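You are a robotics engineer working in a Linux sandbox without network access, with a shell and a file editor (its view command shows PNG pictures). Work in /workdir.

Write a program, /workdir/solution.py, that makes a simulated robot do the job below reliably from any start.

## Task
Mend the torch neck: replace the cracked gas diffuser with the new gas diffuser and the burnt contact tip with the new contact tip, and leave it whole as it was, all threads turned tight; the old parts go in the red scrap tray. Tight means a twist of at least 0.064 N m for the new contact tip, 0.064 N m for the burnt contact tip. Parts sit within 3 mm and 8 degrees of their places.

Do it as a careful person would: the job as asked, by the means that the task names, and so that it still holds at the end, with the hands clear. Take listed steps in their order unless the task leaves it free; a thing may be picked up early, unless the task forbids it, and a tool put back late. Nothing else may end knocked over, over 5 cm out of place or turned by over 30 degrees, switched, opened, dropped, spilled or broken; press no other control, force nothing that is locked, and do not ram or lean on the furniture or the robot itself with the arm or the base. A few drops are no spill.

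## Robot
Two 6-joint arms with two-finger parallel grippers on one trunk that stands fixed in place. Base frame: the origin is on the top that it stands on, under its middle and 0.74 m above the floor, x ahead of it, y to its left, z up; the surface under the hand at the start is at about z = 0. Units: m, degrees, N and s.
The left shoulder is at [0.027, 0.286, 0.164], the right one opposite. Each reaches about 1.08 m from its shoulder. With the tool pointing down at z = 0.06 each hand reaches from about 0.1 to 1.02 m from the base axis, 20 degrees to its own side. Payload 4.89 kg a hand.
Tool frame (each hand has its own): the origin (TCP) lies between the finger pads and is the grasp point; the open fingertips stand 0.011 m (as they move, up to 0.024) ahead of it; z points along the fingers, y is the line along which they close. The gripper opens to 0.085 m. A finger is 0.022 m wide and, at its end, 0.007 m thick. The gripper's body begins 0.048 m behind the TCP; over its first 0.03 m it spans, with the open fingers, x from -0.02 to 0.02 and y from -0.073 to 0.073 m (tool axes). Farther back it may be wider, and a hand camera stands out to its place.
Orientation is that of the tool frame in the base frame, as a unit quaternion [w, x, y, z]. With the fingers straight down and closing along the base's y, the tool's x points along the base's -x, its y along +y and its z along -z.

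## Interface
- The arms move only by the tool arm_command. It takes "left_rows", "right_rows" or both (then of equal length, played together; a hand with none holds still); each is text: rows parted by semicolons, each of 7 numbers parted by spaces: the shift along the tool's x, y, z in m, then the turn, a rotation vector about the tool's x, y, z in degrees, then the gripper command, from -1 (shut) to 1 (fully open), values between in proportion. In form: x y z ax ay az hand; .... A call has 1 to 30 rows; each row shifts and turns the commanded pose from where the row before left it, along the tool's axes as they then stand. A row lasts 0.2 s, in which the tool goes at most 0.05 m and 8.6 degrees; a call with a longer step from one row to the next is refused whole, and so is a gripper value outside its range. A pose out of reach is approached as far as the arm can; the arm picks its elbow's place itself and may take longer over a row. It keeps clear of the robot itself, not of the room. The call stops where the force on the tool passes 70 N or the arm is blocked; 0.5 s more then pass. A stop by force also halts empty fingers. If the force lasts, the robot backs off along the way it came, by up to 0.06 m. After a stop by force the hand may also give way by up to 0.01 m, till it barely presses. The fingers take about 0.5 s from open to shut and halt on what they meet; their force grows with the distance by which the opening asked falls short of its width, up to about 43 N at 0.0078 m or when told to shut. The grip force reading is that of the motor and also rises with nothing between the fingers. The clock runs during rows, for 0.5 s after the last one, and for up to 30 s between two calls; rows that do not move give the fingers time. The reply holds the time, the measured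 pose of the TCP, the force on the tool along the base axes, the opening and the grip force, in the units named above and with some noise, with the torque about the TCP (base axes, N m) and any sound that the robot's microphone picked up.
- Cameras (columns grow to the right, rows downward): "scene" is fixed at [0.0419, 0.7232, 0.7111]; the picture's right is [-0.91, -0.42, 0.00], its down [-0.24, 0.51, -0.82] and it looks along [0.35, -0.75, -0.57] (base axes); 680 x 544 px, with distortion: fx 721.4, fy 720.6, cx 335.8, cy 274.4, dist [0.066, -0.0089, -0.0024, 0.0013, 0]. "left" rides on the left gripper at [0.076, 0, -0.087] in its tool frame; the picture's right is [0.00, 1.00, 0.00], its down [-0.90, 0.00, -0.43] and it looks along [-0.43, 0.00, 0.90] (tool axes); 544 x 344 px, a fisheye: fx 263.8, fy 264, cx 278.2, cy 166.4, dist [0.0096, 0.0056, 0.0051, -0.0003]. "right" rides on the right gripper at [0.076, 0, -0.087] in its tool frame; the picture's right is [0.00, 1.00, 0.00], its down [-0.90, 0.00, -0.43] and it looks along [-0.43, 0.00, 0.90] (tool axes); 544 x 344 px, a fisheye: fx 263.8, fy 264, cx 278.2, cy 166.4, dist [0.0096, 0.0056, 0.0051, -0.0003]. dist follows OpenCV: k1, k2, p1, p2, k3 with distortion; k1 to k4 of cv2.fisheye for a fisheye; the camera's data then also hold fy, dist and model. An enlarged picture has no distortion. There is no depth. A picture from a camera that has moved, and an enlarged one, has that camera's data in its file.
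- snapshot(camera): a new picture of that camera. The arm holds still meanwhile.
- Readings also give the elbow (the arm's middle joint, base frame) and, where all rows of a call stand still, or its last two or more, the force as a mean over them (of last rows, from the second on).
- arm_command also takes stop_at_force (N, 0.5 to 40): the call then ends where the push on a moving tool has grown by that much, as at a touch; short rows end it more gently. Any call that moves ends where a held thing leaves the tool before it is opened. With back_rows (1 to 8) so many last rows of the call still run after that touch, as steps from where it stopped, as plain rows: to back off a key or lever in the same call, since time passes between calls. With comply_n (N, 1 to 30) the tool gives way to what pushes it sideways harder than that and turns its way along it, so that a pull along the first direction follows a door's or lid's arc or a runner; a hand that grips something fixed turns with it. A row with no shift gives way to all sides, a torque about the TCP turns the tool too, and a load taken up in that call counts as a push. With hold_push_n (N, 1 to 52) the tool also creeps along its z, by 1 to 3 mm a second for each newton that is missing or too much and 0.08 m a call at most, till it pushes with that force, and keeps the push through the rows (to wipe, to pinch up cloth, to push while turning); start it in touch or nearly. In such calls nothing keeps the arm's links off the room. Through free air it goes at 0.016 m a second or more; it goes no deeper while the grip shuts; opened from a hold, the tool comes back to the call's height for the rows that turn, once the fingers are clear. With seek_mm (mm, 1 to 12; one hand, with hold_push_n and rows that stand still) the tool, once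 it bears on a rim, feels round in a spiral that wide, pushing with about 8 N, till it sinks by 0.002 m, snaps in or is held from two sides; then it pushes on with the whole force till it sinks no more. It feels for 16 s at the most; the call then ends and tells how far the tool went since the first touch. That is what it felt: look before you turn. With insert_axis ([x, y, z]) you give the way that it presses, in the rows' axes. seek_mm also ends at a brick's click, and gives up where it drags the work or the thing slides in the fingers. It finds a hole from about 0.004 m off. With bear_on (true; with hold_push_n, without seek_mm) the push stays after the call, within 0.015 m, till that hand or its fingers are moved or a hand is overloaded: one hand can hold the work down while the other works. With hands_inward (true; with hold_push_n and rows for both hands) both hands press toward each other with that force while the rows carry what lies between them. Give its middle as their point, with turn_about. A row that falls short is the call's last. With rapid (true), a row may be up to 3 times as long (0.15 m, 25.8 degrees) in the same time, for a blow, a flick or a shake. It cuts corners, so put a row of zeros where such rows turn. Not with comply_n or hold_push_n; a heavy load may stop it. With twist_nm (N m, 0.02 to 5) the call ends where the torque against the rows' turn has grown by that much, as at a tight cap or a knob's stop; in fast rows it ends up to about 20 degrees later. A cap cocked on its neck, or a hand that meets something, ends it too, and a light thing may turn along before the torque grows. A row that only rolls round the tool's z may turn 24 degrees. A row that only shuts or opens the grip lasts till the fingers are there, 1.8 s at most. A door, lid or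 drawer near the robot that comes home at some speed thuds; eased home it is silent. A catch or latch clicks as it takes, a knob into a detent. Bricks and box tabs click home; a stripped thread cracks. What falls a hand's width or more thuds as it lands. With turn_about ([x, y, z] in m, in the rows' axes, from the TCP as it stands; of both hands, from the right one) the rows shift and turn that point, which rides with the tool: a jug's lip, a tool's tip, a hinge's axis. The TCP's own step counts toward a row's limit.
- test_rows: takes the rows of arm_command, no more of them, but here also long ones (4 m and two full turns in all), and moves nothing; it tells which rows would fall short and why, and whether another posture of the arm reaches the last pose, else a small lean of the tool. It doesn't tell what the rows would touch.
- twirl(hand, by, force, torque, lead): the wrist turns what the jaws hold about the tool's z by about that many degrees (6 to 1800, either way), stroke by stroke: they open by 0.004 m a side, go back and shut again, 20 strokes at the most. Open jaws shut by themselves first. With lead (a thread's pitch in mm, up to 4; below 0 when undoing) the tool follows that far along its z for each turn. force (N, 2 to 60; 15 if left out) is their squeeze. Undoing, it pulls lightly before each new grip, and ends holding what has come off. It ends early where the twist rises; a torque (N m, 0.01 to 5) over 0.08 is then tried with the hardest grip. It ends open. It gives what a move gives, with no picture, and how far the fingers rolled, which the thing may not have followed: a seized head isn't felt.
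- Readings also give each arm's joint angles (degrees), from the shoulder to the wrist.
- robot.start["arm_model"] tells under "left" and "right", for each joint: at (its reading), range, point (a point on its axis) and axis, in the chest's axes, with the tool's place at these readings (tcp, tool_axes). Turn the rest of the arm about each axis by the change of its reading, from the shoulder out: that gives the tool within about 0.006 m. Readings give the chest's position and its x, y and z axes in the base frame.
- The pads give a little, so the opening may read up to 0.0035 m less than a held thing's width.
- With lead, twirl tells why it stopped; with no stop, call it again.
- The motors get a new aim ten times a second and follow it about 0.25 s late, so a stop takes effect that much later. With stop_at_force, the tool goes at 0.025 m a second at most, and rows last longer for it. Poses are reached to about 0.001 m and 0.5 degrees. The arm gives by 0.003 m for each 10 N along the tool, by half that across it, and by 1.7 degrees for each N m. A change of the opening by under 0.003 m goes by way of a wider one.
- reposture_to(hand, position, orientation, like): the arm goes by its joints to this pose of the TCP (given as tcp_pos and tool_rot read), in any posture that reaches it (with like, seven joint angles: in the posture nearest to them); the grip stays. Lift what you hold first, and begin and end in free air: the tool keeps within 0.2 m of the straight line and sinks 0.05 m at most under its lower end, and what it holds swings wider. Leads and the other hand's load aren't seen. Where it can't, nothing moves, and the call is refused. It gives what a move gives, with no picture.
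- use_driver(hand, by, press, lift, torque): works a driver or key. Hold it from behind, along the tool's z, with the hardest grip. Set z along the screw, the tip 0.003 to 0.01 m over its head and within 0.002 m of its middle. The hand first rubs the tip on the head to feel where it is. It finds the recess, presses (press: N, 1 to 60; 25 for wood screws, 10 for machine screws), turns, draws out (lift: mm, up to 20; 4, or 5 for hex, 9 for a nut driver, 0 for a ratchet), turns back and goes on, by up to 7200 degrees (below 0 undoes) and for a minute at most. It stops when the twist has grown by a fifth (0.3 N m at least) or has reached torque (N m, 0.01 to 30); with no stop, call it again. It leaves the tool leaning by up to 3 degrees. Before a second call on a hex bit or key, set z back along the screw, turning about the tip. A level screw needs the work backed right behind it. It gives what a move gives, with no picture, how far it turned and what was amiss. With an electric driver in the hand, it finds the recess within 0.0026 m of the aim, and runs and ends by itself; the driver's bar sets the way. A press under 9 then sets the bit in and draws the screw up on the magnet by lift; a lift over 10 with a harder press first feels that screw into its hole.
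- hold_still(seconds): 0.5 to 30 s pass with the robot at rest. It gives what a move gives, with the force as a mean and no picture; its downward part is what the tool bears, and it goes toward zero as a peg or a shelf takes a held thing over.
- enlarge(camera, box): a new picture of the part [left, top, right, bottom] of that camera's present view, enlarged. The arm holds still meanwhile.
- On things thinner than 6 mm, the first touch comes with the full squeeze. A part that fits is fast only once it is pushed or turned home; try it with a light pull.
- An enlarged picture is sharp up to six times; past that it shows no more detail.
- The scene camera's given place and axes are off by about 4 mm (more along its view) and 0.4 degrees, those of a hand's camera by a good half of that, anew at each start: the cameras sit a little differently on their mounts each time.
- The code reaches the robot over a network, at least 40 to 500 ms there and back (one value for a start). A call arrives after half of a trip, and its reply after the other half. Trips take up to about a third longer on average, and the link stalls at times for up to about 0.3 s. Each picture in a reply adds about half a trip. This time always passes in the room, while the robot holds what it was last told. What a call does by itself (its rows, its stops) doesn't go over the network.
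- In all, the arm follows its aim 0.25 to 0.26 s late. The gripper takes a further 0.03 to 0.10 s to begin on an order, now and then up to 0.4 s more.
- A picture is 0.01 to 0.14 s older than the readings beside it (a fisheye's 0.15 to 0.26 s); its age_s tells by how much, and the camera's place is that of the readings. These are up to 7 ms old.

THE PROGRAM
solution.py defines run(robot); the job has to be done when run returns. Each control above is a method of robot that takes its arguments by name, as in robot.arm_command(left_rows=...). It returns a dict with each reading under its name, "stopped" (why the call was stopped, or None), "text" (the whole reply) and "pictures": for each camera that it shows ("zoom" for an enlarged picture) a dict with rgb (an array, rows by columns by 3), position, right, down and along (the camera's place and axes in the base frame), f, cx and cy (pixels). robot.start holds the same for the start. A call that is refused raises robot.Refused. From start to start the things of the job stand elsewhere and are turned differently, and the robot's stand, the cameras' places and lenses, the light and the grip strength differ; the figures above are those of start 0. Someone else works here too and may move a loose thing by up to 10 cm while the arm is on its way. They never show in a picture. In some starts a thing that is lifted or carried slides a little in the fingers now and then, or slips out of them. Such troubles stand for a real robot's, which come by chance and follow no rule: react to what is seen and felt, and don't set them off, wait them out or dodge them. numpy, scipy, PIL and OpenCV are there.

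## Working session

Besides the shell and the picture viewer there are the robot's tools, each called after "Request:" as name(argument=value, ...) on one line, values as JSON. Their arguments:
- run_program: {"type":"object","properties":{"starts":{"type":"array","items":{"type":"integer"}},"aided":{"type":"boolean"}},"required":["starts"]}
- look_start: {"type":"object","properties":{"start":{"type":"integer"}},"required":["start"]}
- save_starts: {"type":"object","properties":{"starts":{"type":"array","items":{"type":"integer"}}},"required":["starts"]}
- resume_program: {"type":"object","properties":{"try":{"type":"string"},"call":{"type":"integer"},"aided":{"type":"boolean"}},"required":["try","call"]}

Start 0 reads:
time_s: 0.0
left_tcp_pos: [0.4352, 0.1896, 0.4387]
left_tool_rot: [0.0, 0.0, 1.0, 0.0]
left_force: [0.4, 0.5, -0.1]
left_wrist_torque: [-0.01, 0.0, -0.02]
left_gripper_width: 0.0852
left_finger_force: 0.0
left_joint angles: [13.8, -8.2, 0.0, 84.0, 75.8, 90.0, 13.8]
left_elbow: [-0.0001, 0.4279, 0.5869]
right_tcp_pos: [0.4437, -0.1681, 0.4543]
right_tool_rot: [0.0, 0.0, 1.0, 0.0]
right_force: [-0.7, 0.0, -0.3]
right_wrist_torque: [0.02, 0.02, -0.03]
right_gripper_width: 0.0852
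right_finger_force: 0.1
right_joint angles: [16.3, -5.0, 0.0, 78.9, 73.8, 90.0, 16.3]
right_elbow: [0.0201, -0.4244, 0.587]
chest position: [-0.0001, 0.0, 0.1639]
chest axes: [[1.0, -0.0002, 0.0], [0.0002, 1.0, 0.0], [0.0, 0.0, 1.0]]
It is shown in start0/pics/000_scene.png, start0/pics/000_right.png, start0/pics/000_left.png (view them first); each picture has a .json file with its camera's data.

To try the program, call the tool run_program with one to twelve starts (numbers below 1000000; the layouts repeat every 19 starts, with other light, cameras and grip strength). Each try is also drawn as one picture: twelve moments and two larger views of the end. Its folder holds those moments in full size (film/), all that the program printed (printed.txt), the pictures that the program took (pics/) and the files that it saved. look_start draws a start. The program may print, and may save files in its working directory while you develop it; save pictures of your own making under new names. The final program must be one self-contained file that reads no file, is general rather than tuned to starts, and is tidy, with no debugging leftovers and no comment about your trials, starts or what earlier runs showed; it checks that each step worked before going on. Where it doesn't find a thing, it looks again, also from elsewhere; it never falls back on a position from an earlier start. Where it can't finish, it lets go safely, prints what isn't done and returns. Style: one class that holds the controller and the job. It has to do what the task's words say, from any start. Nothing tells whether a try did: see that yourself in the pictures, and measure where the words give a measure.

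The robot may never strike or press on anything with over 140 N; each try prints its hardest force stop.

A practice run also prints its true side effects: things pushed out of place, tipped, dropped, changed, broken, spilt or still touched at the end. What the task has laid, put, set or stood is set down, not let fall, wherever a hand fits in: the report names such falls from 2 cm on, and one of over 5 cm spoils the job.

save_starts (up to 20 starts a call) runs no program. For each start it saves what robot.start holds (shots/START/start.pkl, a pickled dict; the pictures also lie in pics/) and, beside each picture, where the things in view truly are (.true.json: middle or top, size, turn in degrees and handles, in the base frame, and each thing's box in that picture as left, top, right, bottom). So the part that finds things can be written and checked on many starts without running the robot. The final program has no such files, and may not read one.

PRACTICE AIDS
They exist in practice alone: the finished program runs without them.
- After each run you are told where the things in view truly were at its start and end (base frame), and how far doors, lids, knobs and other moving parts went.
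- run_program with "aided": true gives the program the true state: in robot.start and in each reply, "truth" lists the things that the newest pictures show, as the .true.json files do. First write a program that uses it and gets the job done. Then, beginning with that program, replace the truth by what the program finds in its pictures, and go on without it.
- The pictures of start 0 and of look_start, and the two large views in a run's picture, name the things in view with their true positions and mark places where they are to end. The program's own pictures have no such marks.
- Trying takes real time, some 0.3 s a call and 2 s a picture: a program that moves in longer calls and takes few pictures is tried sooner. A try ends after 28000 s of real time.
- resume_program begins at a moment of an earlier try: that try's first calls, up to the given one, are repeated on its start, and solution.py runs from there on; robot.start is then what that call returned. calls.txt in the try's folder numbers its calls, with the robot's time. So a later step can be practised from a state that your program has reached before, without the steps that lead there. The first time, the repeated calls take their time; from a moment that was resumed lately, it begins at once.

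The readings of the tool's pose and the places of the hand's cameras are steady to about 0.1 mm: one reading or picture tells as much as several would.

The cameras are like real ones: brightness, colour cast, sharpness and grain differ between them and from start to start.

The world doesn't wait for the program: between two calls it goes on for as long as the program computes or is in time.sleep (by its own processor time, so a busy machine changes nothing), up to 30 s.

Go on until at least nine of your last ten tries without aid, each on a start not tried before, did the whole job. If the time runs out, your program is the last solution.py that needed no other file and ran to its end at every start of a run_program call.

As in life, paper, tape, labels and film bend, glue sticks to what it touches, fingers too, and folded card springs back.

```bash
cd /workdir; ls -laR . | head -50; cat start0/pics/*.json; nproc; free -g; python3 -c "import cv2, scipy, numpy; print(cv2.__version__, scipy.__version__, numpy.__version__)"; pip list 2>/dev/null
```

```text
.:
total 16
drwxr-xr-x  4 agent agent 4096 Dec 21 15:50 .
drwxr-xr-x 22 root  root  4096 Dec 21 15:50 ..
drwxr-xr-x  2 agent agent 4096 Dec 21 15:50 pics
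drwxr-xr-x  3 agent agent 4096 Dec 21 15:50 start0

./pics:
total 8
drwxr-xr-x 2 agent agent 4096 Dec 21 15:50 .
drwxr-xr-x 4 agent agent 4096 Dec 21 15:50 ..

./start0:
total 12
drwxr-xr-x 3 agent agent 4096 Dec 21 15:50 .
drwxr-xr-x 4 agent agent 4096 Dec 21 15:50 ..
drwxr-xr-x 2 agent agent 4096 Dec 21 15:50 pics

./start0/pics:
total 916
drwxr-xr-x 2 agent agent   4096 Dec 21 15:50 .
drwxr-xr-x 3 agent agent   4096 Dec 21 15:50 ..
-rw-r--r-- 1 agent agent    270 Jan  1  1970 000_left.json
-rw-r--r-- 1 agent agent 239979 Jan  1  1970 000_left.png
-rw-r--r-- 1 agent agent    271 Jan  1  1970 000_right.json
-rw-r--r-- 1 agent agent 228366 Jan  1  1970 000_right.png
-rw-r--r-- 1 agent agent    276 Jan  1  1970 000_scene.json
-rw-r--r-- 1 agent agent 442844 Jan  1  1970 000_scene.png
{"position": [0.359, 0.1906, 0.5258], "right": [0.0011, 1.0, -0.0006], "down": [0.903, -0.0008, 0.4296], "along": [0.4296, -0.0009, -0.903], "f": 263.8, "cx": 278.2, "cy": 166.4, "fy": 264.0, "dist": [0.0096, 0.0056, 0.0051, -0.0003], "model": "fisheye", "age_s": 0.202}{"position": [0.3677, -0.1689, 0.542], "right": [0.0013, 1.0, -0.0005], "down": [0.9029, -0.001, 0.4299], "along": [0.4299, -0.001, -0.9029], "f": 263.8, "cx": 278.2, "cy": 166.4, "fy": 264.0, "dist": [0.0096, 0.0056, 0.0051, -0.0003], "model": "fisheye", "age_s": 0.247}{"position": [0.0419, 0.7232, 0.7111], "right": [-0.9081, -0.4188, 0.0], "down": [-0.2373, 0.5145, -0.824], "along": [0.3451, -0.7483, -0.5666], "f": 721.4, "cx": 335.8, "cy": 274.4, "fy": 720.6, "dist": [0.066, -0.0089, -0.0024, 0.0013, 0], "model": "radial", "age_s": 0.101}2
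               total        used        free      shared  buff/cache   available
Mem:               3           0           3           0           0           3
Swap:              0           0           0
4.12.0 1.16.1 2.3.5
```

View /workdir/start0/pics/000_scene.png

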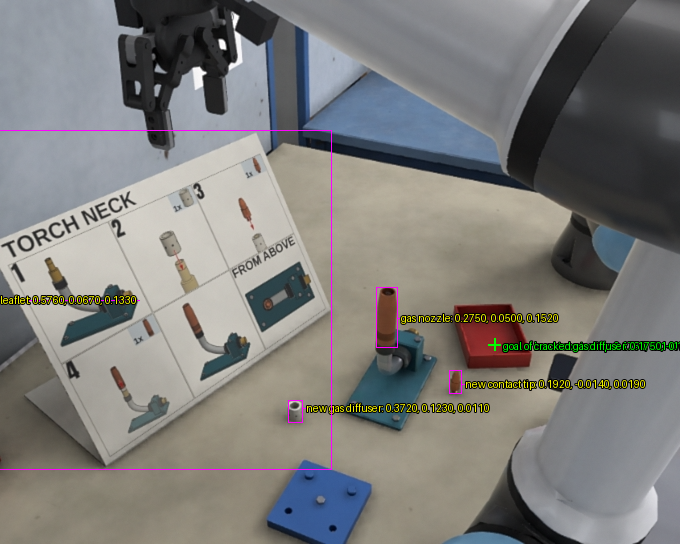

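View /workdir/start0/pics/000_right.png

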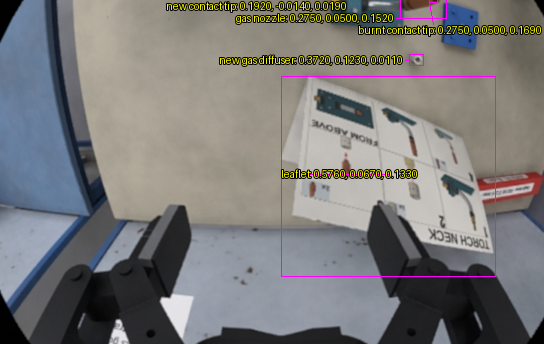

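View /workdir/start0/pics/000_left.png

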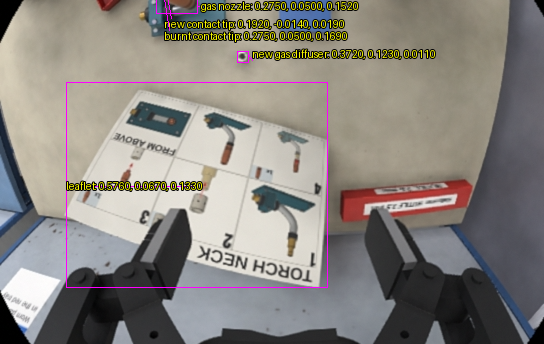

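Request:
save_starts(starts=[0,1,2,3,4,5,6,7,8,9,10,11,12,13,14,15,16,17,18])

```text
shots/0: start.pkl, pics/000_scene.true.json, pics/000_right.true.json, pics/000_left.true.json
shots/1: start.pkl, pics/000_scene.true.json, pics/000_right.true.json, pics/000_left.true.json
shots/2: start.pkl, pics/000_scene.true.json, pics/000_right.true.json, pics/000_left.true.json
shots/3: start.pkl, pics/000_scene.true.json, pics/000_right.true.json, pics/000_left.true.json
shots/4: start.pkl, pics/000_scene.true.json, pics/000_right.true.json, pics/000_left.true.json
shots/5: start.pkl, pics/000_scene.true.json, pics/000_right.true.json, pics/000_left.true.json
shots/6: start.pkl, pics/000_scene.true.json, pics/000_right.true.json, pics/000_left.true.json
shots/7: start.pkl, pics/000_scene.true.json, pics/000_right.true.json, pics/000_left.true.json
shots/8: start.pkl, pics/000_scene.true.json, pics/000_right.true.json, pics/000_left.true.json
shots/9: start.pkl, pics/000_scene.true.json, pics/000_right.true.json, pics/000_left.true.json
shots/10: start.pkl, pics/000_scene.true.json, pics/000_right.true.json, pics/000_left.true.json
shots/11: start.pkl, pics/000_scene.true.json, pics/000_right.true.json, pics/000_left.true.json
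shots/12: start.pkl, pics/000_scene.true.json, pics/000_right.true.json, pics/000_left.true.json
shots/13: start.pkl, pics/000_scene.true.json, pics/000_right.true.json, pics/000_left.true.json
shots/14: start.pkl, pics/000_scene.true.json, pics/000_right.true.json, pics/000_left.true.json
shots/15: start.pkl, pics/000_scene.true.json, pics/000_right.true.json, pics/000_left.true.json
shots/16: start.pkl, pics/000_scene.true.json, pics/000_right.true.json, pics/000_left.true.json
shots/17: start.pkl, pics/000_scene.true.json, pics/000_right.true.json, pics/000_left.true.json
shots/18: start.pkl, pics/000_scene.true.json, pics/000_right.true.json, pics/000_left.true.json
```

```bash
cd /workdir; cat shots/0/pics/*.true.json; echo; python3 -c "
import pickle
s=pickle.load(open('shots/0/start.pkl','rb'))
for k,v in s.items():
    if k=='pictures':
        for c,p in v.items(): print(c,{a:(b if a!='rgb' else b.shape) for a,b in p.items()})
    else: print(k,repr(v))
"
python3 -c "
import cv2,numpy as np
ims=[cv2.imread(f'shots/{i}/pics/000_scene.png') for i in range(19)]
print([im.shape for im in ims])
for j in range(0,19,6):
    g=[cv2.resize(im,(680,544)) for im in ims[j:j+6]]
    while len(g)<6: g.append(np.zeros_like(g[0]))
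    cv2.imwrite(f'pics/m{j//6}.png',np.vstack([np.hstack(g[:3]),np.hstack(g[3:])]))
"
```

```text
{"time_s": 0.0, "things": [{"name": "new gas diffuser", "centre": [0.372, 0.123, 0.011], "size": [0.019, 0.019, 0.022], "yaw": 70.0, "tilt": 0, "foot_top_z": [0.0, 0.022], "box": [237, 51, 248, 62]}, {"name": "new contact tip", "centre": [0.192, -0.014, 0.019], "size": [0.015, 0.013, 0.037], "yaw": -63.0, "tilt": 0, "foot_top_z": [0.0, 0.037], "box": [164, -33, 178, -21]}, {"name": "gas nozzle", "centre": [0.275, 0.05, 0.152], "size": [0.025, 0.025, 0.077], "yaw": -90.0, "tilt": 0, "foot_top_z": [0.113, 0.19], "box": [156, -19, 197, 13]}, {"name": "burnt contact tip", "centre": [0.275, 0.05, 0.169], "size": [0.015, 0.013, 0.037], "yaw": -90.0, "tilt": 0, "foot_top_z": [0.151, 0.188], "box": [164, -11, 174, -2]}, {"name": "red scrap tray", "top": [0.175, -0.141, 0.004], "size": [0.11, 0.08], "yaw": -63.0}, {"name": "leaflet", "centre": [0.576, 0.067, 0.133], "size": [0.42, 0.193, 0.265], "yaw": -107.0, "tilt": 0, "foot_top_z": [0.0, 0.265], "box": [66, 82, 327, 287]}]}{"time_s": 0.0, "things": [{"name": "new gas diffuser", "centre": [0.372, 0.123, 0.011], "size": [0.019, 0.019, 0.022], "yaw": 70.0, "tilt": 0, "foot_top_z": [0.0, 0.022], "box": [409, 54, 423, 65]}, {"name": "new contact tip", "centre": [0.192, -0.014, 0.019], "size": [0.015, 0.013, 0.037], "yaw": -63.0, "tilt": 0, "foot_top_z": [0.0, 0.037], "box": [353, -40, 365, -29]}, {"name": "gas nozzle", "centre": [0.275, 0.05, 0.152], "size": [0.025, 0.025, 0.077], "yaw": -90.0, "tilt": 0, "foot_top_z": [0.113, 0.19], "box": [400, -18, 446, 18]}, {"name": "burnt contact tip", "centre": [0.275, 0.05, 0.169], "size": [0.015, 0.013, 0.037], "yaw": -90.0, "tilt": 0, "foot_top_z": [0.151, 0.188], "box": [429, -7, 437, 2]},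 {"name": "red scrap tray", "top": [0.175, -0.141, 0.004], "size": [0.11, 0.08], "yaw": -63.0}, {"name": "leaflet", "centre": [0.576, 0.067, 0.133], "size": [0.42, 0.193, 0.265], "yaw": -107.0, "tilt": 0, "foot_top_z": [0.0, 0.265], "box": [281, 76, 495, 276]}]}{"time_s": 0.0, "things": [{"name": "new gas diffuser", "centre": [0.372, 0.123, 0.011], "size": [0.019, 0.019, 0.022], "yaw": 70.0, "tilt": 0, "foot_top_z": [0.0, 0.022], "box": [288, 400, 302, 422]}, {"name": "new contact tip", "centre": [0.192, -0.014, 0.019], "size": [0.015, 0.013, 0.037], "yaw": -63.0, "tilt": 0, "foot_top_z": [0.0, 0.037], "box": [449, 370, 461, 393]}, {"name": "gas nozzle", "centre": [0.275, 0.05, 0.152], "size": [0.025, 0.025, 0.077], "yaw": -90.0, "tilt": 0, "foot_top_z": [0.113, 0.19], "box": [376, 287, 397, 347]}, {"name": "burnt contact tip", "centre": [0.275, 0.05, 0.169], "size": [0.015, 0.013, 0.037], "yaw": -90.0, "tilt": 0, "foot_top_z": [0.151, 0.188]}, {"name": "red scrap tray", "top": [0.175, -0.141, 0.004], "size": [0.11, 0.08], "yaw": -63.0}, {"name": "leaflet", "centre": [0.576, 0.067, 0.133], "size": [0.42, 0.193, 0.265], "yaw": -107.0, "tilt": 0, "foot_top_z": [0.0, 0.265], "box": [-10, 130, 331, 469]}]}
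stopped None
text 'time_s: 0.0\nleft_tcp_pos: [0.4352, 0.1896, 0.4387]\nleft_tool_rot: [0.0, 0.0, 1.0, 0.0]\nleft_force: [0.4, 0.5, -0.1]\nleft_wrist_torque: [-0.01, 0.0, -0.02]\nleft_gripper_width: 0.0852\nleft_finger_force: 0.0\nleft_joint angles: [13.8, -8.2, 0.0, 84.0, 75.8, 90.0, 13.8]\nleft_elbow: [-0.0001, 0.4279, 0.5869]\nright_tcp_pos: [0.4437, -0.1681, 0.4543]\nright_tool_rot: [0.0, 0.0, 1.0, 0.0]\nright_force: [-0.7, 0.0, -0.3]\nright_wrist_torque: [0.02, 0.02, -0.03]\nright_gripper_width: 0.0852\nright_finger_force: 0.1\nright_joint angles: [16.3, -5.0, 0.0, 78.9, 73.8, 90.0, 16.3]\nright_elbow: [0.0201, -0.4244, 0.587]\nchest position: [-0.0001, 0.0, 0.1639]\nchest axes: [[1.0, -0.0002, 0.0], [0.0002, 1.0, 0.0], [0.0, 0.0, 1.0]]'
time_s 0.0
left_tcp_pos [0.4352, 0.1896, 0.4387]
left_tool_rot [0.0, 0.0, 1.0, 0.0]
left_force [0.4, 0.5, -0.1]
left_wrist_torque [-0.01, 0.0, -0.02]
left_gripper_width 0.0852
left_finger_force 0.0
left_joint angles [13.8, -8.2, 0.0, 84.0, 75.8, 90.0, 13.8]
left_elbow [-0.0001, 0.4279, 0.5869]
right_tcp_pos [0.4437, -0.1681, 0.4543]
right_tool_rot [0.0, 0.0, 1.0, 0.0]
right_force [-0.7, 0.0, -0.3]
right_wrist_torque [0.02, 0.02, -0.03]
right_gripper_width 0.0852
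right_finger_force 0.1
right_joint angles [16.3, -5.0, 0.0, 78.9, 73.8, 90.0, 16.3]
right_elbow [0.0201, -0.4244, 0.587]
chest position [-0.0001, 0.0, 0.1639]
chest axes [[1.0, -0.0002, 0.0], [0.0002, 1.0, 0.0], [0.0, 0.0, 1.0]]
scene {'position': array([0.0419, 0.7232, 0.7111]), 'right': array([-0.9081, -0.4188,  0.    ]), 'down': array([-0.2373,  0.5145, -0.824 ]), 'along': array([ 0.3451, -0.7483, -0.5666]), 'f': 721.4, 'cx': 335.8, 'cy': 274.4, 'fy': 720.6, 'dist': array([ 0.066 , -0.0089, -0.0024,  0.0013,  0.    ]), 'model': 'radial', 'age_s': 0.101, 'rgb': (544, 680, 3)}
right {'position': array([ 0.3677, -0.1689,  0.542 ]), 'right': array([ 1.3e-03,  1.0e+00, -5.0e-04]), 'down': array([ 0.9029, -0.001 ,  0.4299]), 'along': array([ 0.4299, -0.001 , -0.9029]), 'f': 263.8, 'cx': 278.2, 'cy': 166.4, 'fy': 264.0, 'dist': array([ 0.0096,  0.0056,  0.0051, -0.0003]), 'model': 'fisheye', 'age_s': 0.247, 'rgb': (344, 544, 3)}
left {'position': array([0.359 , 0.1906, 0.5258]), 'right': array([ 1.1e-03,  1.0e+00, -6.0e-04]), 'down': array([ 9.030e-01, -8.000e-04,  4.296e-01]), 'along': array([ 4.296e-01, -9.000e-04, -9.030e-01]), 'f': 263.8, 'cx': 278.2, 'cy': 166.4, 'fy': 264.0, 'dist': array([ 0.0096,  0.0056,  0.0051, -0.0003]), 'model': 'fisheye', 'age_s': 0.202, 'rgb': (344, 544, 3)}
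arm_model {'left': {'at': [13.81, -8.23, 0.0, 84.05, 75.82, 90.0, 13.79], 'range': [[-170.0, 170.0], [-95.0, 112.0], [0.0, 0.0], [2.0, 164.0], [-66.0, 273.0], [-170.0, 170.0], [-175.0, 175.0]], 'point': [[0.06, 0.42, 0.0], [0.0271, 0.286, 0.0], [0.0271, 0.286, 0.0], [-0.0007, 0.4277, 0.4207], [0.3684, 0.337, 0.5167], [0.338, 0.2137, 0.5167], [0.4352, 0.1898, 0.4167]], 'axis': [[0.0, 0.0, -1.0], [0.2387, 0.9711, 0.0], [0.0, 0.0, 0.0], [0.2387, 0.9711, 0.0], [-0.2387, -0.9711, 0.0], [0.9711, -0.2387, 0.0], [0.0001, 0.0001, 1.0]], 'slides': [False, False, False, False, False, False, False], 'tcp': [0.4351, 0.1898, 0.2746], 'tool_axes': [[-1.0, 0.0002, 0.0001], [0.0002, 1.0, -0.0001], [-0.0001, -0.0001, -1.0]]}, 'right': {'at': [16.33, -5.05, 0.0, 78.88, 73.83, 90.0, 16.34], 'range': [[-170.0, 170.0], [-95.0, 112.0], [0.0, 0.0], [2.0, 164.0], [-66.0, 273.0], [-170.0, 170.0], [-175.0, 175.0]], 'point': [[0.06, -0.42, 0.0], [0.0212, -0.2876, 0.0], [0.0212, -0.2876, 0.0], [0.0222, -0.4238, 0.4234], [0.3835, -0.3179, 0.5325], [0.3478, -0.1961, 0.5325], [0.4437, -0.168, 0.4325]], 'axis': [[0.0, 0.0, 1.0], [-0.2811, 0.9597, 0.0], [0.0, 0.0, 0.0], [-0.2811, 0.9597, 0.0], [0.2811, -0.9597, 0.0], [-0.9597, -0.2811, 0.0], [0.0, 0.0, -1.0]], 'slides': [False, False, False, False, False, False, False], 'tcp': [0.4437, -0.168, 0.2905], 'tool_axes': [[-1.0, 0.0002, 0.0], [0.0002, 1.0, 0.0], [0.0, 0.0, -1.0]]}}
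[(544, 680, 3), (544, 680, 3), (544, 680, 3), (544, 680, 3), (544, 680, 3), (544, 680, 3), (544, 680, 3), (544, 680, 3), (544, 680, 3), (544, 680, 3), (544, 680, 3), (544, 680, 3), (544, 680, 3), (544, 680, 3), (544, 680, 3), (544, 680, 3), (544, 680, 3), (544, 680, 3), (544, 680, 3)]
```

View /workdir/pics/m0.png

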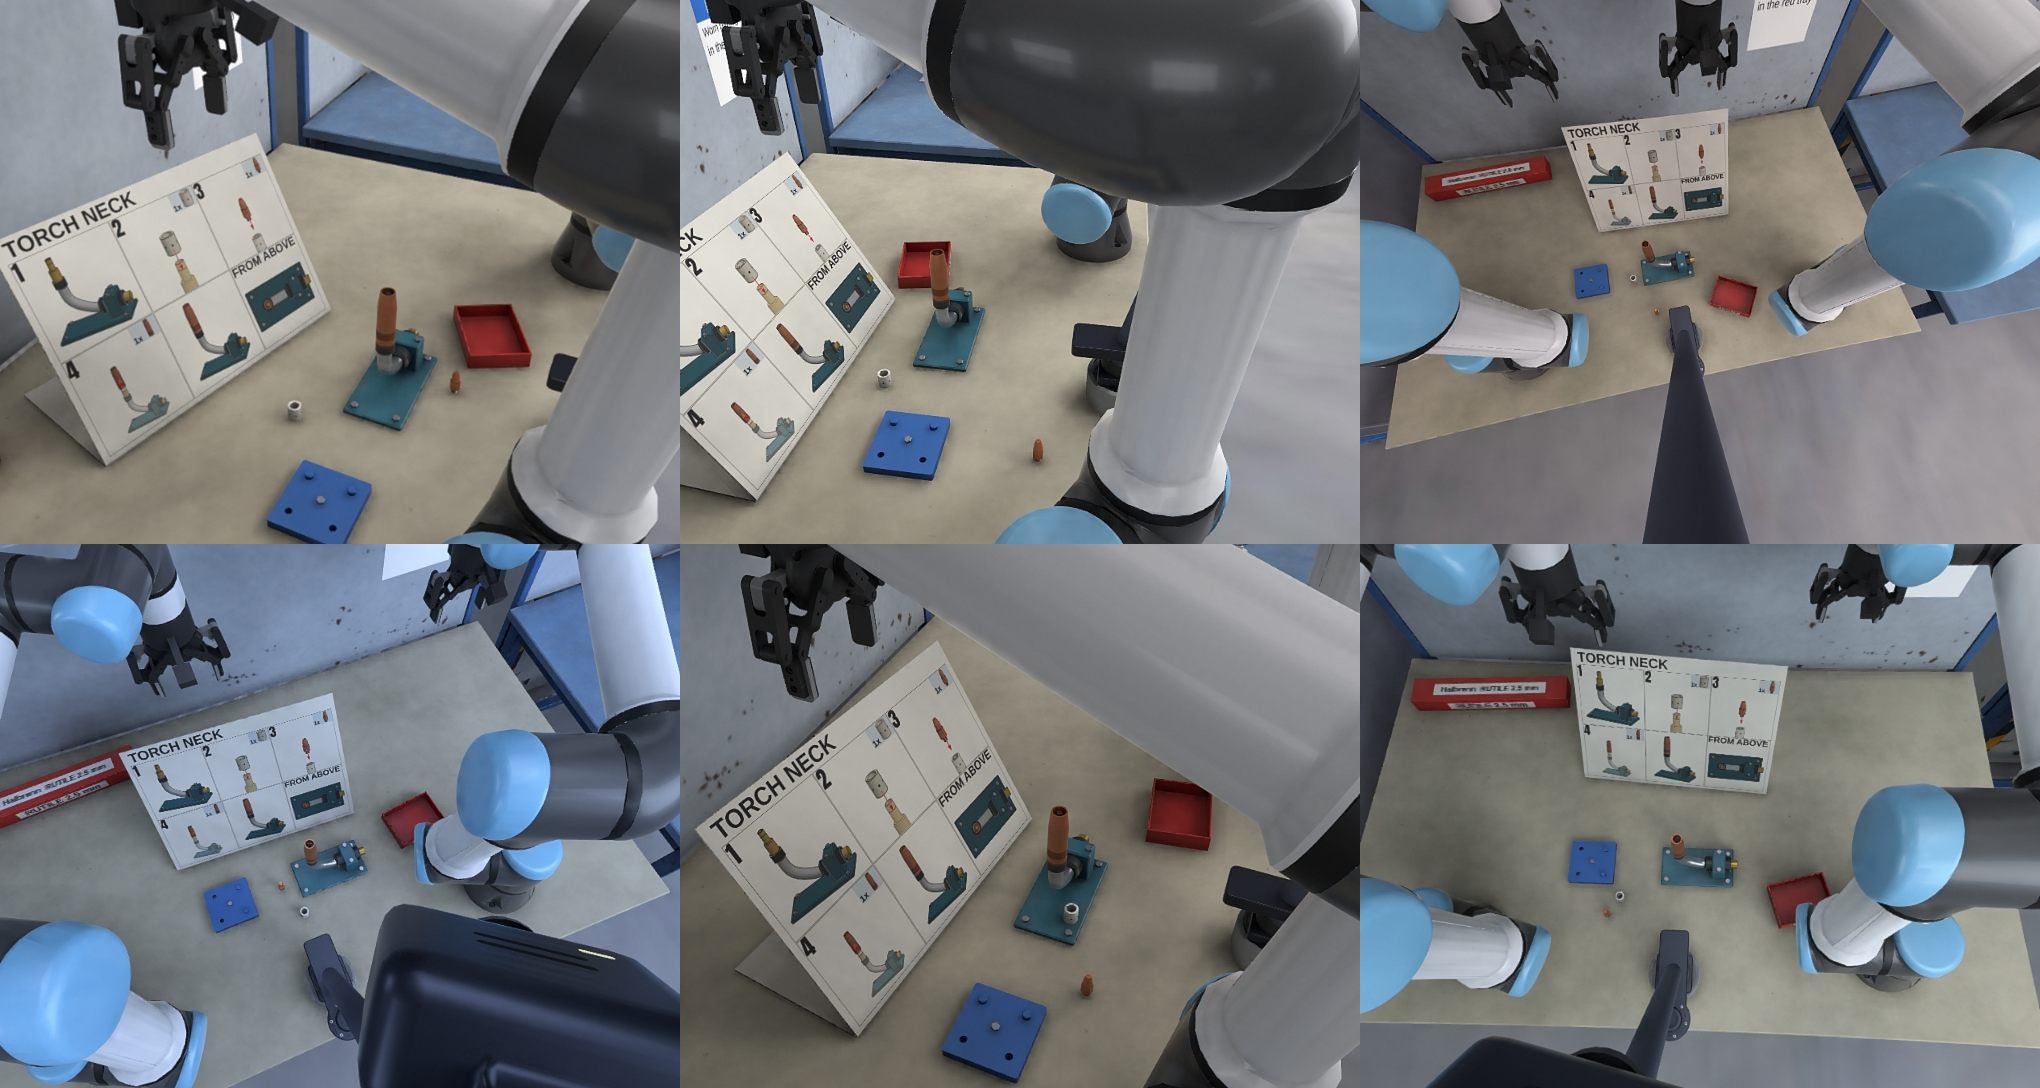

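View /workdir/pics/m1.png

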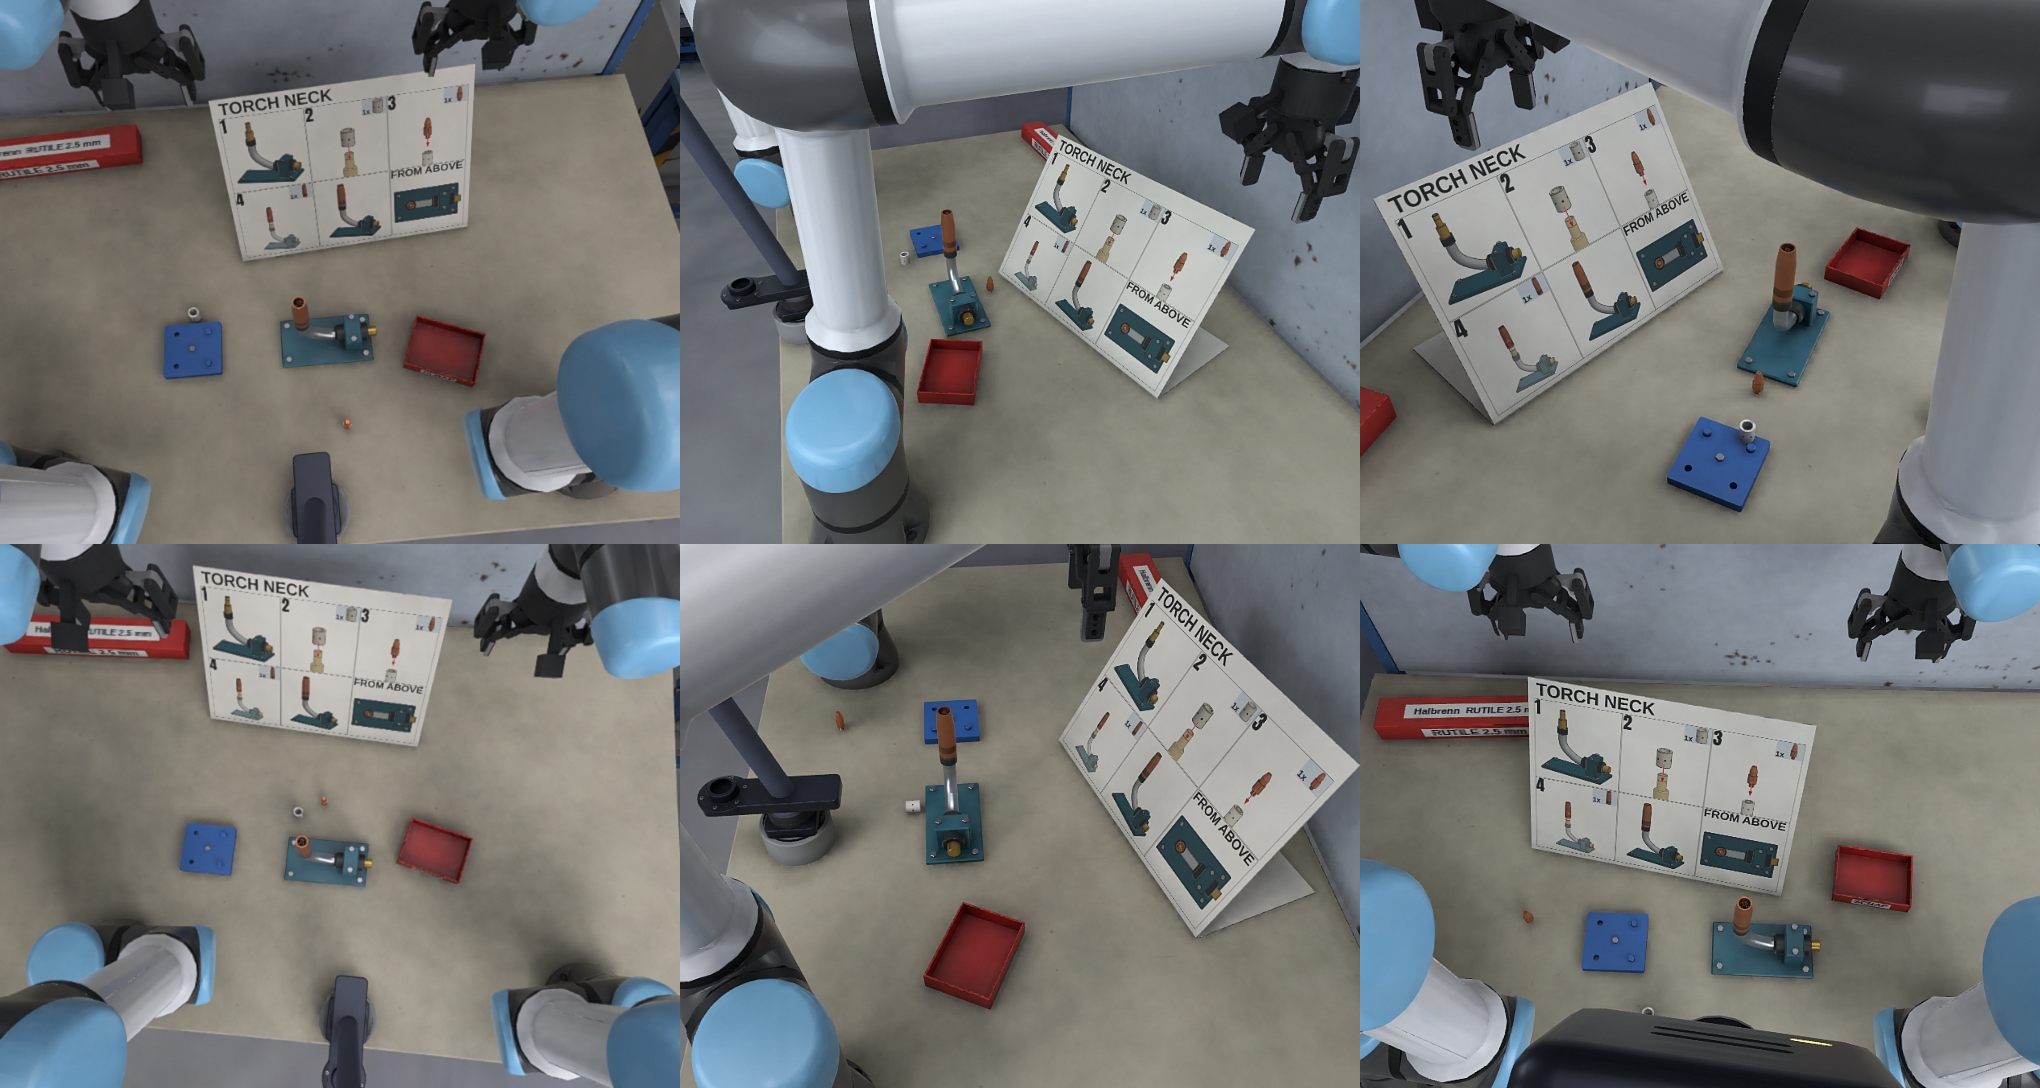

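```bash
cd /workdir; cat > tr.py <<'E'
import json,pickle,sys
def truth(i):
    d={}
    for c in ('scene','left','right'):
        for t in json.load(open(f'shots/{i}/pics/000_{c}.true.json'))['things']:
            d.setdefault(t['name'],t)
    return d
if __name__=='__main__':
  for i in range(19):
    s=pickle.load(open(f'shots/{i}/start.pkl','rb'))
    print(i,'scene',s['pictures']['scene']['position'],'L',s['left_tcp_pos'],'R',s['right_tcp_pos'],s['chest position'])
    for n,t in truth(i).items():
        print('    ',n,t.get('centre',t.get('top')),t['size'],t['yaw'],t.get('foot_top_z',''))
E
python3 tr.py
```

```text
0 scene [0.0419 0.7232 0.7111] L [0.4352, 0.1896, 0.4387] R [0.4437, -0.1681, 0.4543] [-0.0001, 0.0, 0.1639]
     new gas diffuser [0.372, 0.123, 0.011] [0.019, 0.019, 0.022] 70.0 [0.0, 0.022]
     new contact tip [0.192, -0.014, 0.019] [0.015, 0.013, 0.037] -63.0 [0.0, 0.037]
     gas nozzle [0.275, 0.05, 0.152] [0.025, 0.025, 0.077] -90.0 [0.113, 0.19]
     burnt contact tip [0.275, 0.05, 0.169] [0.015, 0.013, 0.037] -90.0 [0.151, 0.188]
     red scrap tray [0.175, -0.141, 0.004] [0.11, 0.08] -63.0 
     leaflet [0.576, 0.067, 0.133] [0.42, 0.193, 0.265] -107.0 [0.0, 0.265]
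1 scene [0.0482 0.689  0.677 ] L [0.3819, 0.0705, 0.4369] R [0.4379, -0.3509, 0.4246] [0.0001, 0.0, 0.164]
     new gas diffuser [0.347, 0.031, 0.011] [0.019, 0.019, 0.022] 159.0 [0.0, 0.022]
     new contact tip [0.104, 0.135, 0.019] [0.015, 0.013, 0.037] -149.0 [0.0, 0.037]
     gas nozzle [0.275, -0.05, 0.152] [0.025, 0.025, 0.077] -90.0 [0.113, 0.19]
     burnt contact tip [0.275, -0.05, 0.169] [0.015, 0.013, 0.037] -90.0 [0.151, 0.188]
     red scrap tray [0.368, -0.273, 0.004] [0.11, 0.08] -79.0 
     leaflet [0.51, 0.03, 0.133] [0.42, 0.193, 0.265] -95.0 [0.0, 0.265]
2 scene [-0.1075 -0.0108  0.8351] L [0.5169, 0.2181, 0.3641] R [0.4572, -0.1284, 0.3884] [-0.0002, 0.0002, 0.1642]
     new gas diffuser [0.208, 0.117, 0.011] [0.019, 0.019, 0.022] 135.0 [0.0, 0.022]
     new contact tip [0.094, 0.065, 0.019] [0.015, 0.013, 0.037] 76.0 [0.0, 0.037]
     gas nozzle [0.225, 0.05, 0.152] [0.025, 0.025, 0.077] -90.0 [0.113, 0.19]
     burnt contact tip [0.225, 0.05, 0.169] [0.015, 0.013, 0.037] -90.0 [0.151, 0.188]
     red scrap tray [0.095, -0.163, 0.004] [0.11, 0.08] -119.0 
     leaflet [0.476, -0.009, 0.133] [0.42, 0.193, 0.265] -92.0 [0.0, 0.265]
3 scene [-0.1104  0.0305  1.0659] L [0.4722, 0.0499, 0.4219] R [0.4951, -0.462, 0.363] [-0.0001, 0.0, 0.164]
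     new gas diffuser [0.15, -0.001, 0.011] [0.019, 0.019, 0.022] 121.0 [0.0, 0.022]
     new contact tip [0.222, 0.025, 0.019] [0.015, 0.013, 0.037] -84.0 [0.0, 0.037]
     gas nozzle [0.225, -0.05, 0.152] [0.025, 0.025, 0.077] -90.0 [0.113, 0.19]
     burnt contact tip [0.225, -0.05, 0.169] [0.015, 0.013, 0.037] -90.0 [0.151, 0.188]
     red scrap tray [0.257, -0.312, 0.004] [0.11, 0.08] -83.0 
     leaflet [0.434, 0.012, 0.133] [0.42, 0.193, 0.265] -93.0 [0.0, 0.265]
4 scene [0.0881 0.647  0.7566] L [0.4256, 0.2098, 0.4457] R [0.5215, -0.2072, 0.395] [0.0002, -0.0001, 0.164]
     new gas diffuser [0.25, 0.054, 0.019] [0.019, 0.019, 0.022] -6.0 [0.008, 0.03]
     new contact tip [0.197, 0.15, 0.019] [0.015, 0.013, 0.037] 133.0 [0.0, 0.037]
     gas nozzle [0.275, 0.05, 0.152] [0.025, 0.025, 0.077] -90.0 [0.113, 0.19]
     burnt contact tip [0.275, 0.05, 0.169] [0.015, 0.013, 0.037] -90.0 [0.151, 0.188]
     red scrap tray [0.162, -0.199, 0.004] [0.11, 0.08] -80.0 
     leaflet [0.49, 0.085, 0.133] [0.42, 0.193, 0.265] -97.0 [0.0, 0.265]
5 scene [-0.0751 -0.0524  1.0717] L [0.4474, 0.1591, 0.4563] R [0.5833, -0.2867, 0.3641] [0.0, 0.0, 0.1641]
     new gas diffuser [0.153, 0.123, 0.011] [0.019, 0.019, 0.022] 33.0 [0.0, 0.022]
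     new contact tip [0.117, 0.147, 0.019] [0.015, 0.013, 0.037] 88.0 [0.0, 0.037]
     gas nozzle [0.225, 0.0, 0.152] [0.025, 0.025, 0.077] -90.0 [0.113, 0.19]
     burnt contact tip [0.225, 0.0, 0.169] [0.015, 0.013, 0.037] -90.0 [0.151, 0.188]
     red scrap tray [0.158, -0.256, 0.004] [0.11, 0.08] -74.0 
     leaflet [0.513, 0.014, 0.133] [0.42, 0.193, 0.265] -94.0 [0.0, 0.265]
6 scene [-0.074  -0.0267  1.0513] L [0.4499, 0.1516, 0.4453] R [0.5045, -0.2457, 0.4019] [-0.0001, 0.0001, 0.164]
     new gas diffuser [0.341, 0.187, 0.011] [0.019, 0.019, 0.022] -33.0 [0.0, 0.022]
     new contact tip [0.127, -0.059, 0.019] [0.015, 0.013, 0.037] 65.0 [0.0, 0.037]
     gas nozzle [0.275, 0.0, 0.152] [0.025, 0.025, 0.077] -90.0 [0.113, 0.19]
     burnt contact tip [0.275, 0.0, 0.169] [0.015, 0.013, 0.037] -90.0 [0.151, 0.188]
     red scrap tray [0.236, -0.235, 0.004] [0.11, 0.08] -112.0 
     leaflet [0.552, -0.101, 0.133] [0.42, 0.193, 0.265] -85.0 [0.0, 0.265]
7 scene [ 0.112  -0.8477  0.7165] L [0.3757, 0.0983, 0.4658] R [0.59, -0.3916, 0.3804] [-0.0002, 0.0001, 0.1641]
     new gas diffuser [0.204, 0.135, 0.011] [0.019, 0.019, 0.022] 137.0 [0.0, 0.022]
     new contact tip [0.346, -0.016, 0.019] [0.015, 0.013, 0.037] 102.0 [0.0, 0.037]
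     gas nozzle [0.275, 0.0, 0.152] [0.025, 0.025, 0.077] -90.0 [0.113, 0.19]
     burnt contact tip [0.275, 0.0, 0.169] [0.015, 0.013, 0.037] -90.0 [0.151, 0.188]
     red scrap tray [0.22, -0.206, 0.004] [0.11, 0.08] -113.0 
     leaflet [0.539, -0.132, 0.133] [0.42, 0.193, 0.265] -70.0 [0.0, 0.265]
8 scene [0.093  0.6645 0.7095] L [0.5383, 0.1582, 0.3778] R [0.5206, -0.2956, 0.393] [0.0, 0.0002, 0.1641]
     new gas diffuser [0.261, 0.148, 0.023] [0.019, 0.019, 0.022] -99.0 [0.012, 0.034]
     new contact tip [0.277, 0.067, 0.019] [0.015, 0.013, 0.037] 77.0 [0.0, 0.037]
     gas nozzle [0.275, 0.0, 0.152] [0.025, 0.025, 0.077] -90.0 [0.113, 0.19]
     burnt contact tip [0.275, 0.0, 0.169] [0.015, 0.013, 0.037] -90.0 [0.151, 0.188]
     red scrap tray [0.213, -0.243, 0.004] [0.11, 0.08] -98.0 
     leaflet [0.572, 0.023, 0.133] [0.42, 0.193, 0.265] -109.0 [0.0, 0.265]
9 scene [0.1132 0.0324 1.0627] L [0.4647, 0.3144, 0.4671] R [0.5311, -0.1811, 0.3757] [-0.0003, -0.0001, 0.1639]
     new gas diffuser [0.364, 0.126, 0.011] [0.019, 0.019, 0.022] -11.0 [0.0, 0.022]
     new contact tip [0.391, 0.079, 0.019] [0.015, 0.013, 0.037] -173.0 [0.0, 0.037]
     gas nozzle [0.275, 0.1, 0.152] [0.025, 0.025, 0.077] -90.0 [0.113, 0.19]
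     burnt contact tip [0.275, 0.1, 0.169] [0.015, 0.013, 0.037] -90.0 [0.151, 0.188]
     red scrap tray [0.313, -0.139, 0.004] [0.11, 0.08] -104.0 
     leaflet [0.63, 0.109, 0.133] [0.42, 0.193, 0.265] -93.0 [0.0, 0.265]
10 scene [ 0.2573 -0.7033  0.8194] L [0.4739, 0.3006, 0.4137] R [0.3782, -0.0892, 0.4344] [0.0, -0.0001, 0.1639]
     new gas diffuser [0.165, 0.044, 0.009] [0.019, 0.019, 0.022] -89.0 [-0.003, 0.021]
     new contact tip [0.041, 0.242, 0.019] [0.015, 0.013, 0.037] -141.0 [0.0, 0.037]
     gas nozzle [0.225, 0.05, 0.152] [0.025, 0.025, 0.077] -90.0 [0.113, 0.19]
     burnt contact tip [0.225, 0.05, 0.169] [0.015, 0.013, 0.037] -90.0 [0.151, 0.188]
     red scrap tray [0.248, -0.223, 0.004] [0.11, 0.08] -116.0 
     leaflet [0.564, 0.011, 0.133] [0.42, 0.193, 0.265] -72.0 [0.0, 0.265]
11 scene [-0.1385 -0.0061  1.0811] L [0.5132, 0.2269, 0.3831] R [0.5083, -0.2374, 0.368] [-0.0002, 0.0002, 0.1639]
     new gas diffuser [0.116, 0.081, 0.011] [0.019, 0.019, 0.022] -81.0 [0.0, 0.022]
     new contact tip [0.26, 0.28, 0.019] [0.015, 0.013, 0.037] 49.0 [0.0, 0.037]
     gas nozzle [0.225, -0.05, 0.152] [0.025, 0.025, 0.077] -90.0 [0.113, 0.19]
     burnt contact tip [0.225, -0.05, 0.169] [0.015, 0.013, 0.037] -90.0 [0.151, 0.188]
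     red scrap tray [0.35, -0.265, 0.004] [0.11, 0.08] -97.0 
     leaflet [0.445, 0.072, 0.133] [0.42, 0.193, 0.265] -100.0 [0.0, 0.265]
     electrode carton [0.64, 0.42, 0.02] [0.36, 0.065, 0.04] -86.0 [0.0, 0.04]
12 scene [-0.0549  0.1384  1.0724] L [0.5333, 0.174, 0.3871] R [0.496, -0.2622, 0.4381] [0.0001, 0.0, 0.164]
     new gas diffuser [0.357, 0.124, 0.011] [0.019, 0.019, 0.022] 76.0 [0.0, 0.022]
     new contact tip [0.202, -0.008, 0.019] [0.015, 0.013, 0.037] 136.0 [0.0, 0.037]
     gas nozzle [0.275, 0.0, 0.152] [0.025, 0.025, 0.077] -90.0 [0.113, 0.19]
     burnt contact tip [0.275, 0.0, 0.169] [0.015, 0.013, 0.037] -90.0 [0.151, 0.188]
     red scrap tray [0.137, -0.166, 0.004] [0.11, 0.08] -62.0 
     leaflet [0.605, -0.114, 0.133] [0.42, 0.193, 0.265] -78.0 [0.0, 0.265]
13 scene [-0.0703 -0.7562  0.6245] L [0.4698, 0.0684, 0.4271] R [0.4813, -0.2886, 0.3863] [0.0001, 0.0002, 0.1639]
     new gas diffuser [0.343, 0.128, 0.011] [0.019, 0.019, 0.022] -115.0 [0.0, 0.022]
     new contact tip [0.299, 0.056, 0.019] [0.015, 0.013, 0.037] -122.0 [0.0, 0.037]
     gas nozzle [0.275, -0.05, 0.152] [0.025, 0.025, 0.077] -90.0 [0.113, 0.19]
     burnt contact tip [0.275, -0.05, 0.169] [0.015, 0.013, 0.037] -90.0 [0.151, 0.188]
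     red scrap tray [0.208, -0.29, 0.004] [0.11, 0.08] -113.0 
     leaflet [0.516, -0.101, 0.133] [0.42, 0.193, 0.265] -92.0 [0.0, 0.265]
14 scene [-0.4543 -0.2182  0.7062] L [0.4513, 0.4672, 0.4245] R [0.4726, 0.0461, 0.3914] [0.0001, 0.0002, 0.1643]
     new gas diffuser [0.066, 0.163, 0.011] [0.019, 0.019, 0.022] -98.0 [0.0, 0.022]
     new contact tip [0.275, 0.309, 0.019] [0.015, 0.013, 0.037] -56.0 [0.0, 0.037]
     gas nozzle [0.175, 0.1, 0.152] [0.025, 0.025, 0.077] -90.0 [0.113, 0.19]
     burnt contact tip [0.175, 0.1, 0.169] [0.015, 0.013, 0.037] -90.0 [0.151, 0.188]
     red scrap tray [0.308, 0.104, 0.004] [0.11, 0.08] 91.0 
     leaflet [0.519, 0.116, 0.133] [0.42, 0.193, 0.265] -104.0 [0.0, 0.265]
     electrode carton [0.59, 0.57, 0.02] [0.36, 0.065, 0.04] -86.0 [0.0, 0.04]
15 scene [0.2147 1.1155 0.6128] L [0.4277, 0.2064, 0.4587] R [0.5261, -0.1954, 0.3745] [-0.0, 0.0, 0.1641]
     new gas diffuser [0.208, 0.181, 0.023] [0.019, 0.019, 0.022] 38.0 [0.012, 0.034]
     new contact tip [0.305, 0.082, 0.019] [0.015, 0.013, 0.037] -149.0 [0.0, 0.037]
     gas nozzle [0.225, 0.0, 0.152] [0.025, 0.025, 0.077] -90.0 [0.113, 0.19]
     burnt contact tip [0.225, 0.0, 0.169] [0.015, 0.013, 0.037] -90.0 [0.151, 0.188]
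     red scrap tray [0.238, -0.224, 0.004] [0.11, 0.08] -61.0 
     leaflet [0.534, -0.067, 0.133] [0.42, 0.193, 0.265] -108.0 [0.0, 0.265]
16 scene [0.0578 0.6443 0.7107] L [0.4589, 0.1221, 0.3994] R [0.521, -0.208, 0.3939] [-0.0, -0.0001, 0.164]
     new gas diffuser [0.323, 0.259, 0.011] [0.019, 0.019, 0.022] -143.0 [0.0, 0.022]
     new contact tip [0.167, -0.029, 0.019] [0.015, 0.013, 0.037] -54.0 [0.0, 0.037]
     gas nozzle [0.275, 0.0, 0.152] [0.025, 0.025, 0.077] -90.0 [0.113, 0.19]
     burnt contact tip [0.275, 0.0, 0.169] [0.015, 0.013, 0.037] -90.0 [0.151, 0.188]
     red scrap tray [0.19, -0.264, 0.004] [0.11, 0.08] -107.0 
     leaflet [0.513, 0.023, 0.133] [0.42, 0.193, 0.265] -93.0 [0.0, 0.265]
17 scene [-0.21   -0.3738  0.9122] L [0.416, 0.3764, 0.4626] R [0.3818, -0.0712, 0.469] [-0.0, -0.0001, 0.164]
     new gas diffuser [0.191, 0.173, 0.011] [0.019, 0.019, 0.022] -61.0 [0.0, 0.022]
     new contact tip [0.301, 0.176, 0.019] [0.015, 0.013, 0.037] -173.0 [0.0, 0.037]
     gas nozzle [0.275, 0.1, 0.152] [0.025, 0.025, 0.077] -90.0 [0.113, 0.19]
     burnt contact tip [0.275, 0.1, 0.169] [0.015, 0.013, 0.037] -90.0 [0.151, 0.188]
     red scrap tray [0.284, -0.167, 0.004] [0.11, 0.08] -68.0 
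     leaflet [0.501, 0.155, 0.133] [0.42, 0.193, 0.265] -96.0 [0.0, 0.265]
18 scene [-0.0538 -0.4015  0.913 ] L [0.5344, 0.3672, 0.3666] R [0.3808, -0.0766, 0.4259] [0.0, -0.0003, 0.164]
     new gas diffuser [0.296, 0.282, 0.023] [0.019, 0.019, 0.022] -19.0 [0.012, 0.034]
     new contact tip [0.182, 0.068, 0.019] [0.015, 0.013, 0.037] -155.0 [0.0, 0.037]
     gas nozzle [0.275, 0.1, 0.152] [0.025, 0.025, 0.077] -90.0 [0.113, 0.19]
     burnt contact tip [0.275, 0.1, 0.169] [0.015, 0.013, 0.037] -90.0 [0.151, 0.188]
     red scrap tray [0.327, -0.125, 0.004] [0.11, 0.08] -61.0 
     leaflet [0.543, 0.046, 0.133] [0.42, 0.193, 0.265] -93.0 [0.0, 0.265]
     electrode carton [0.69, 0.57, 0.02] [0.36, 0.065, 0.04] -86.0 [0.0, 0.04]
```

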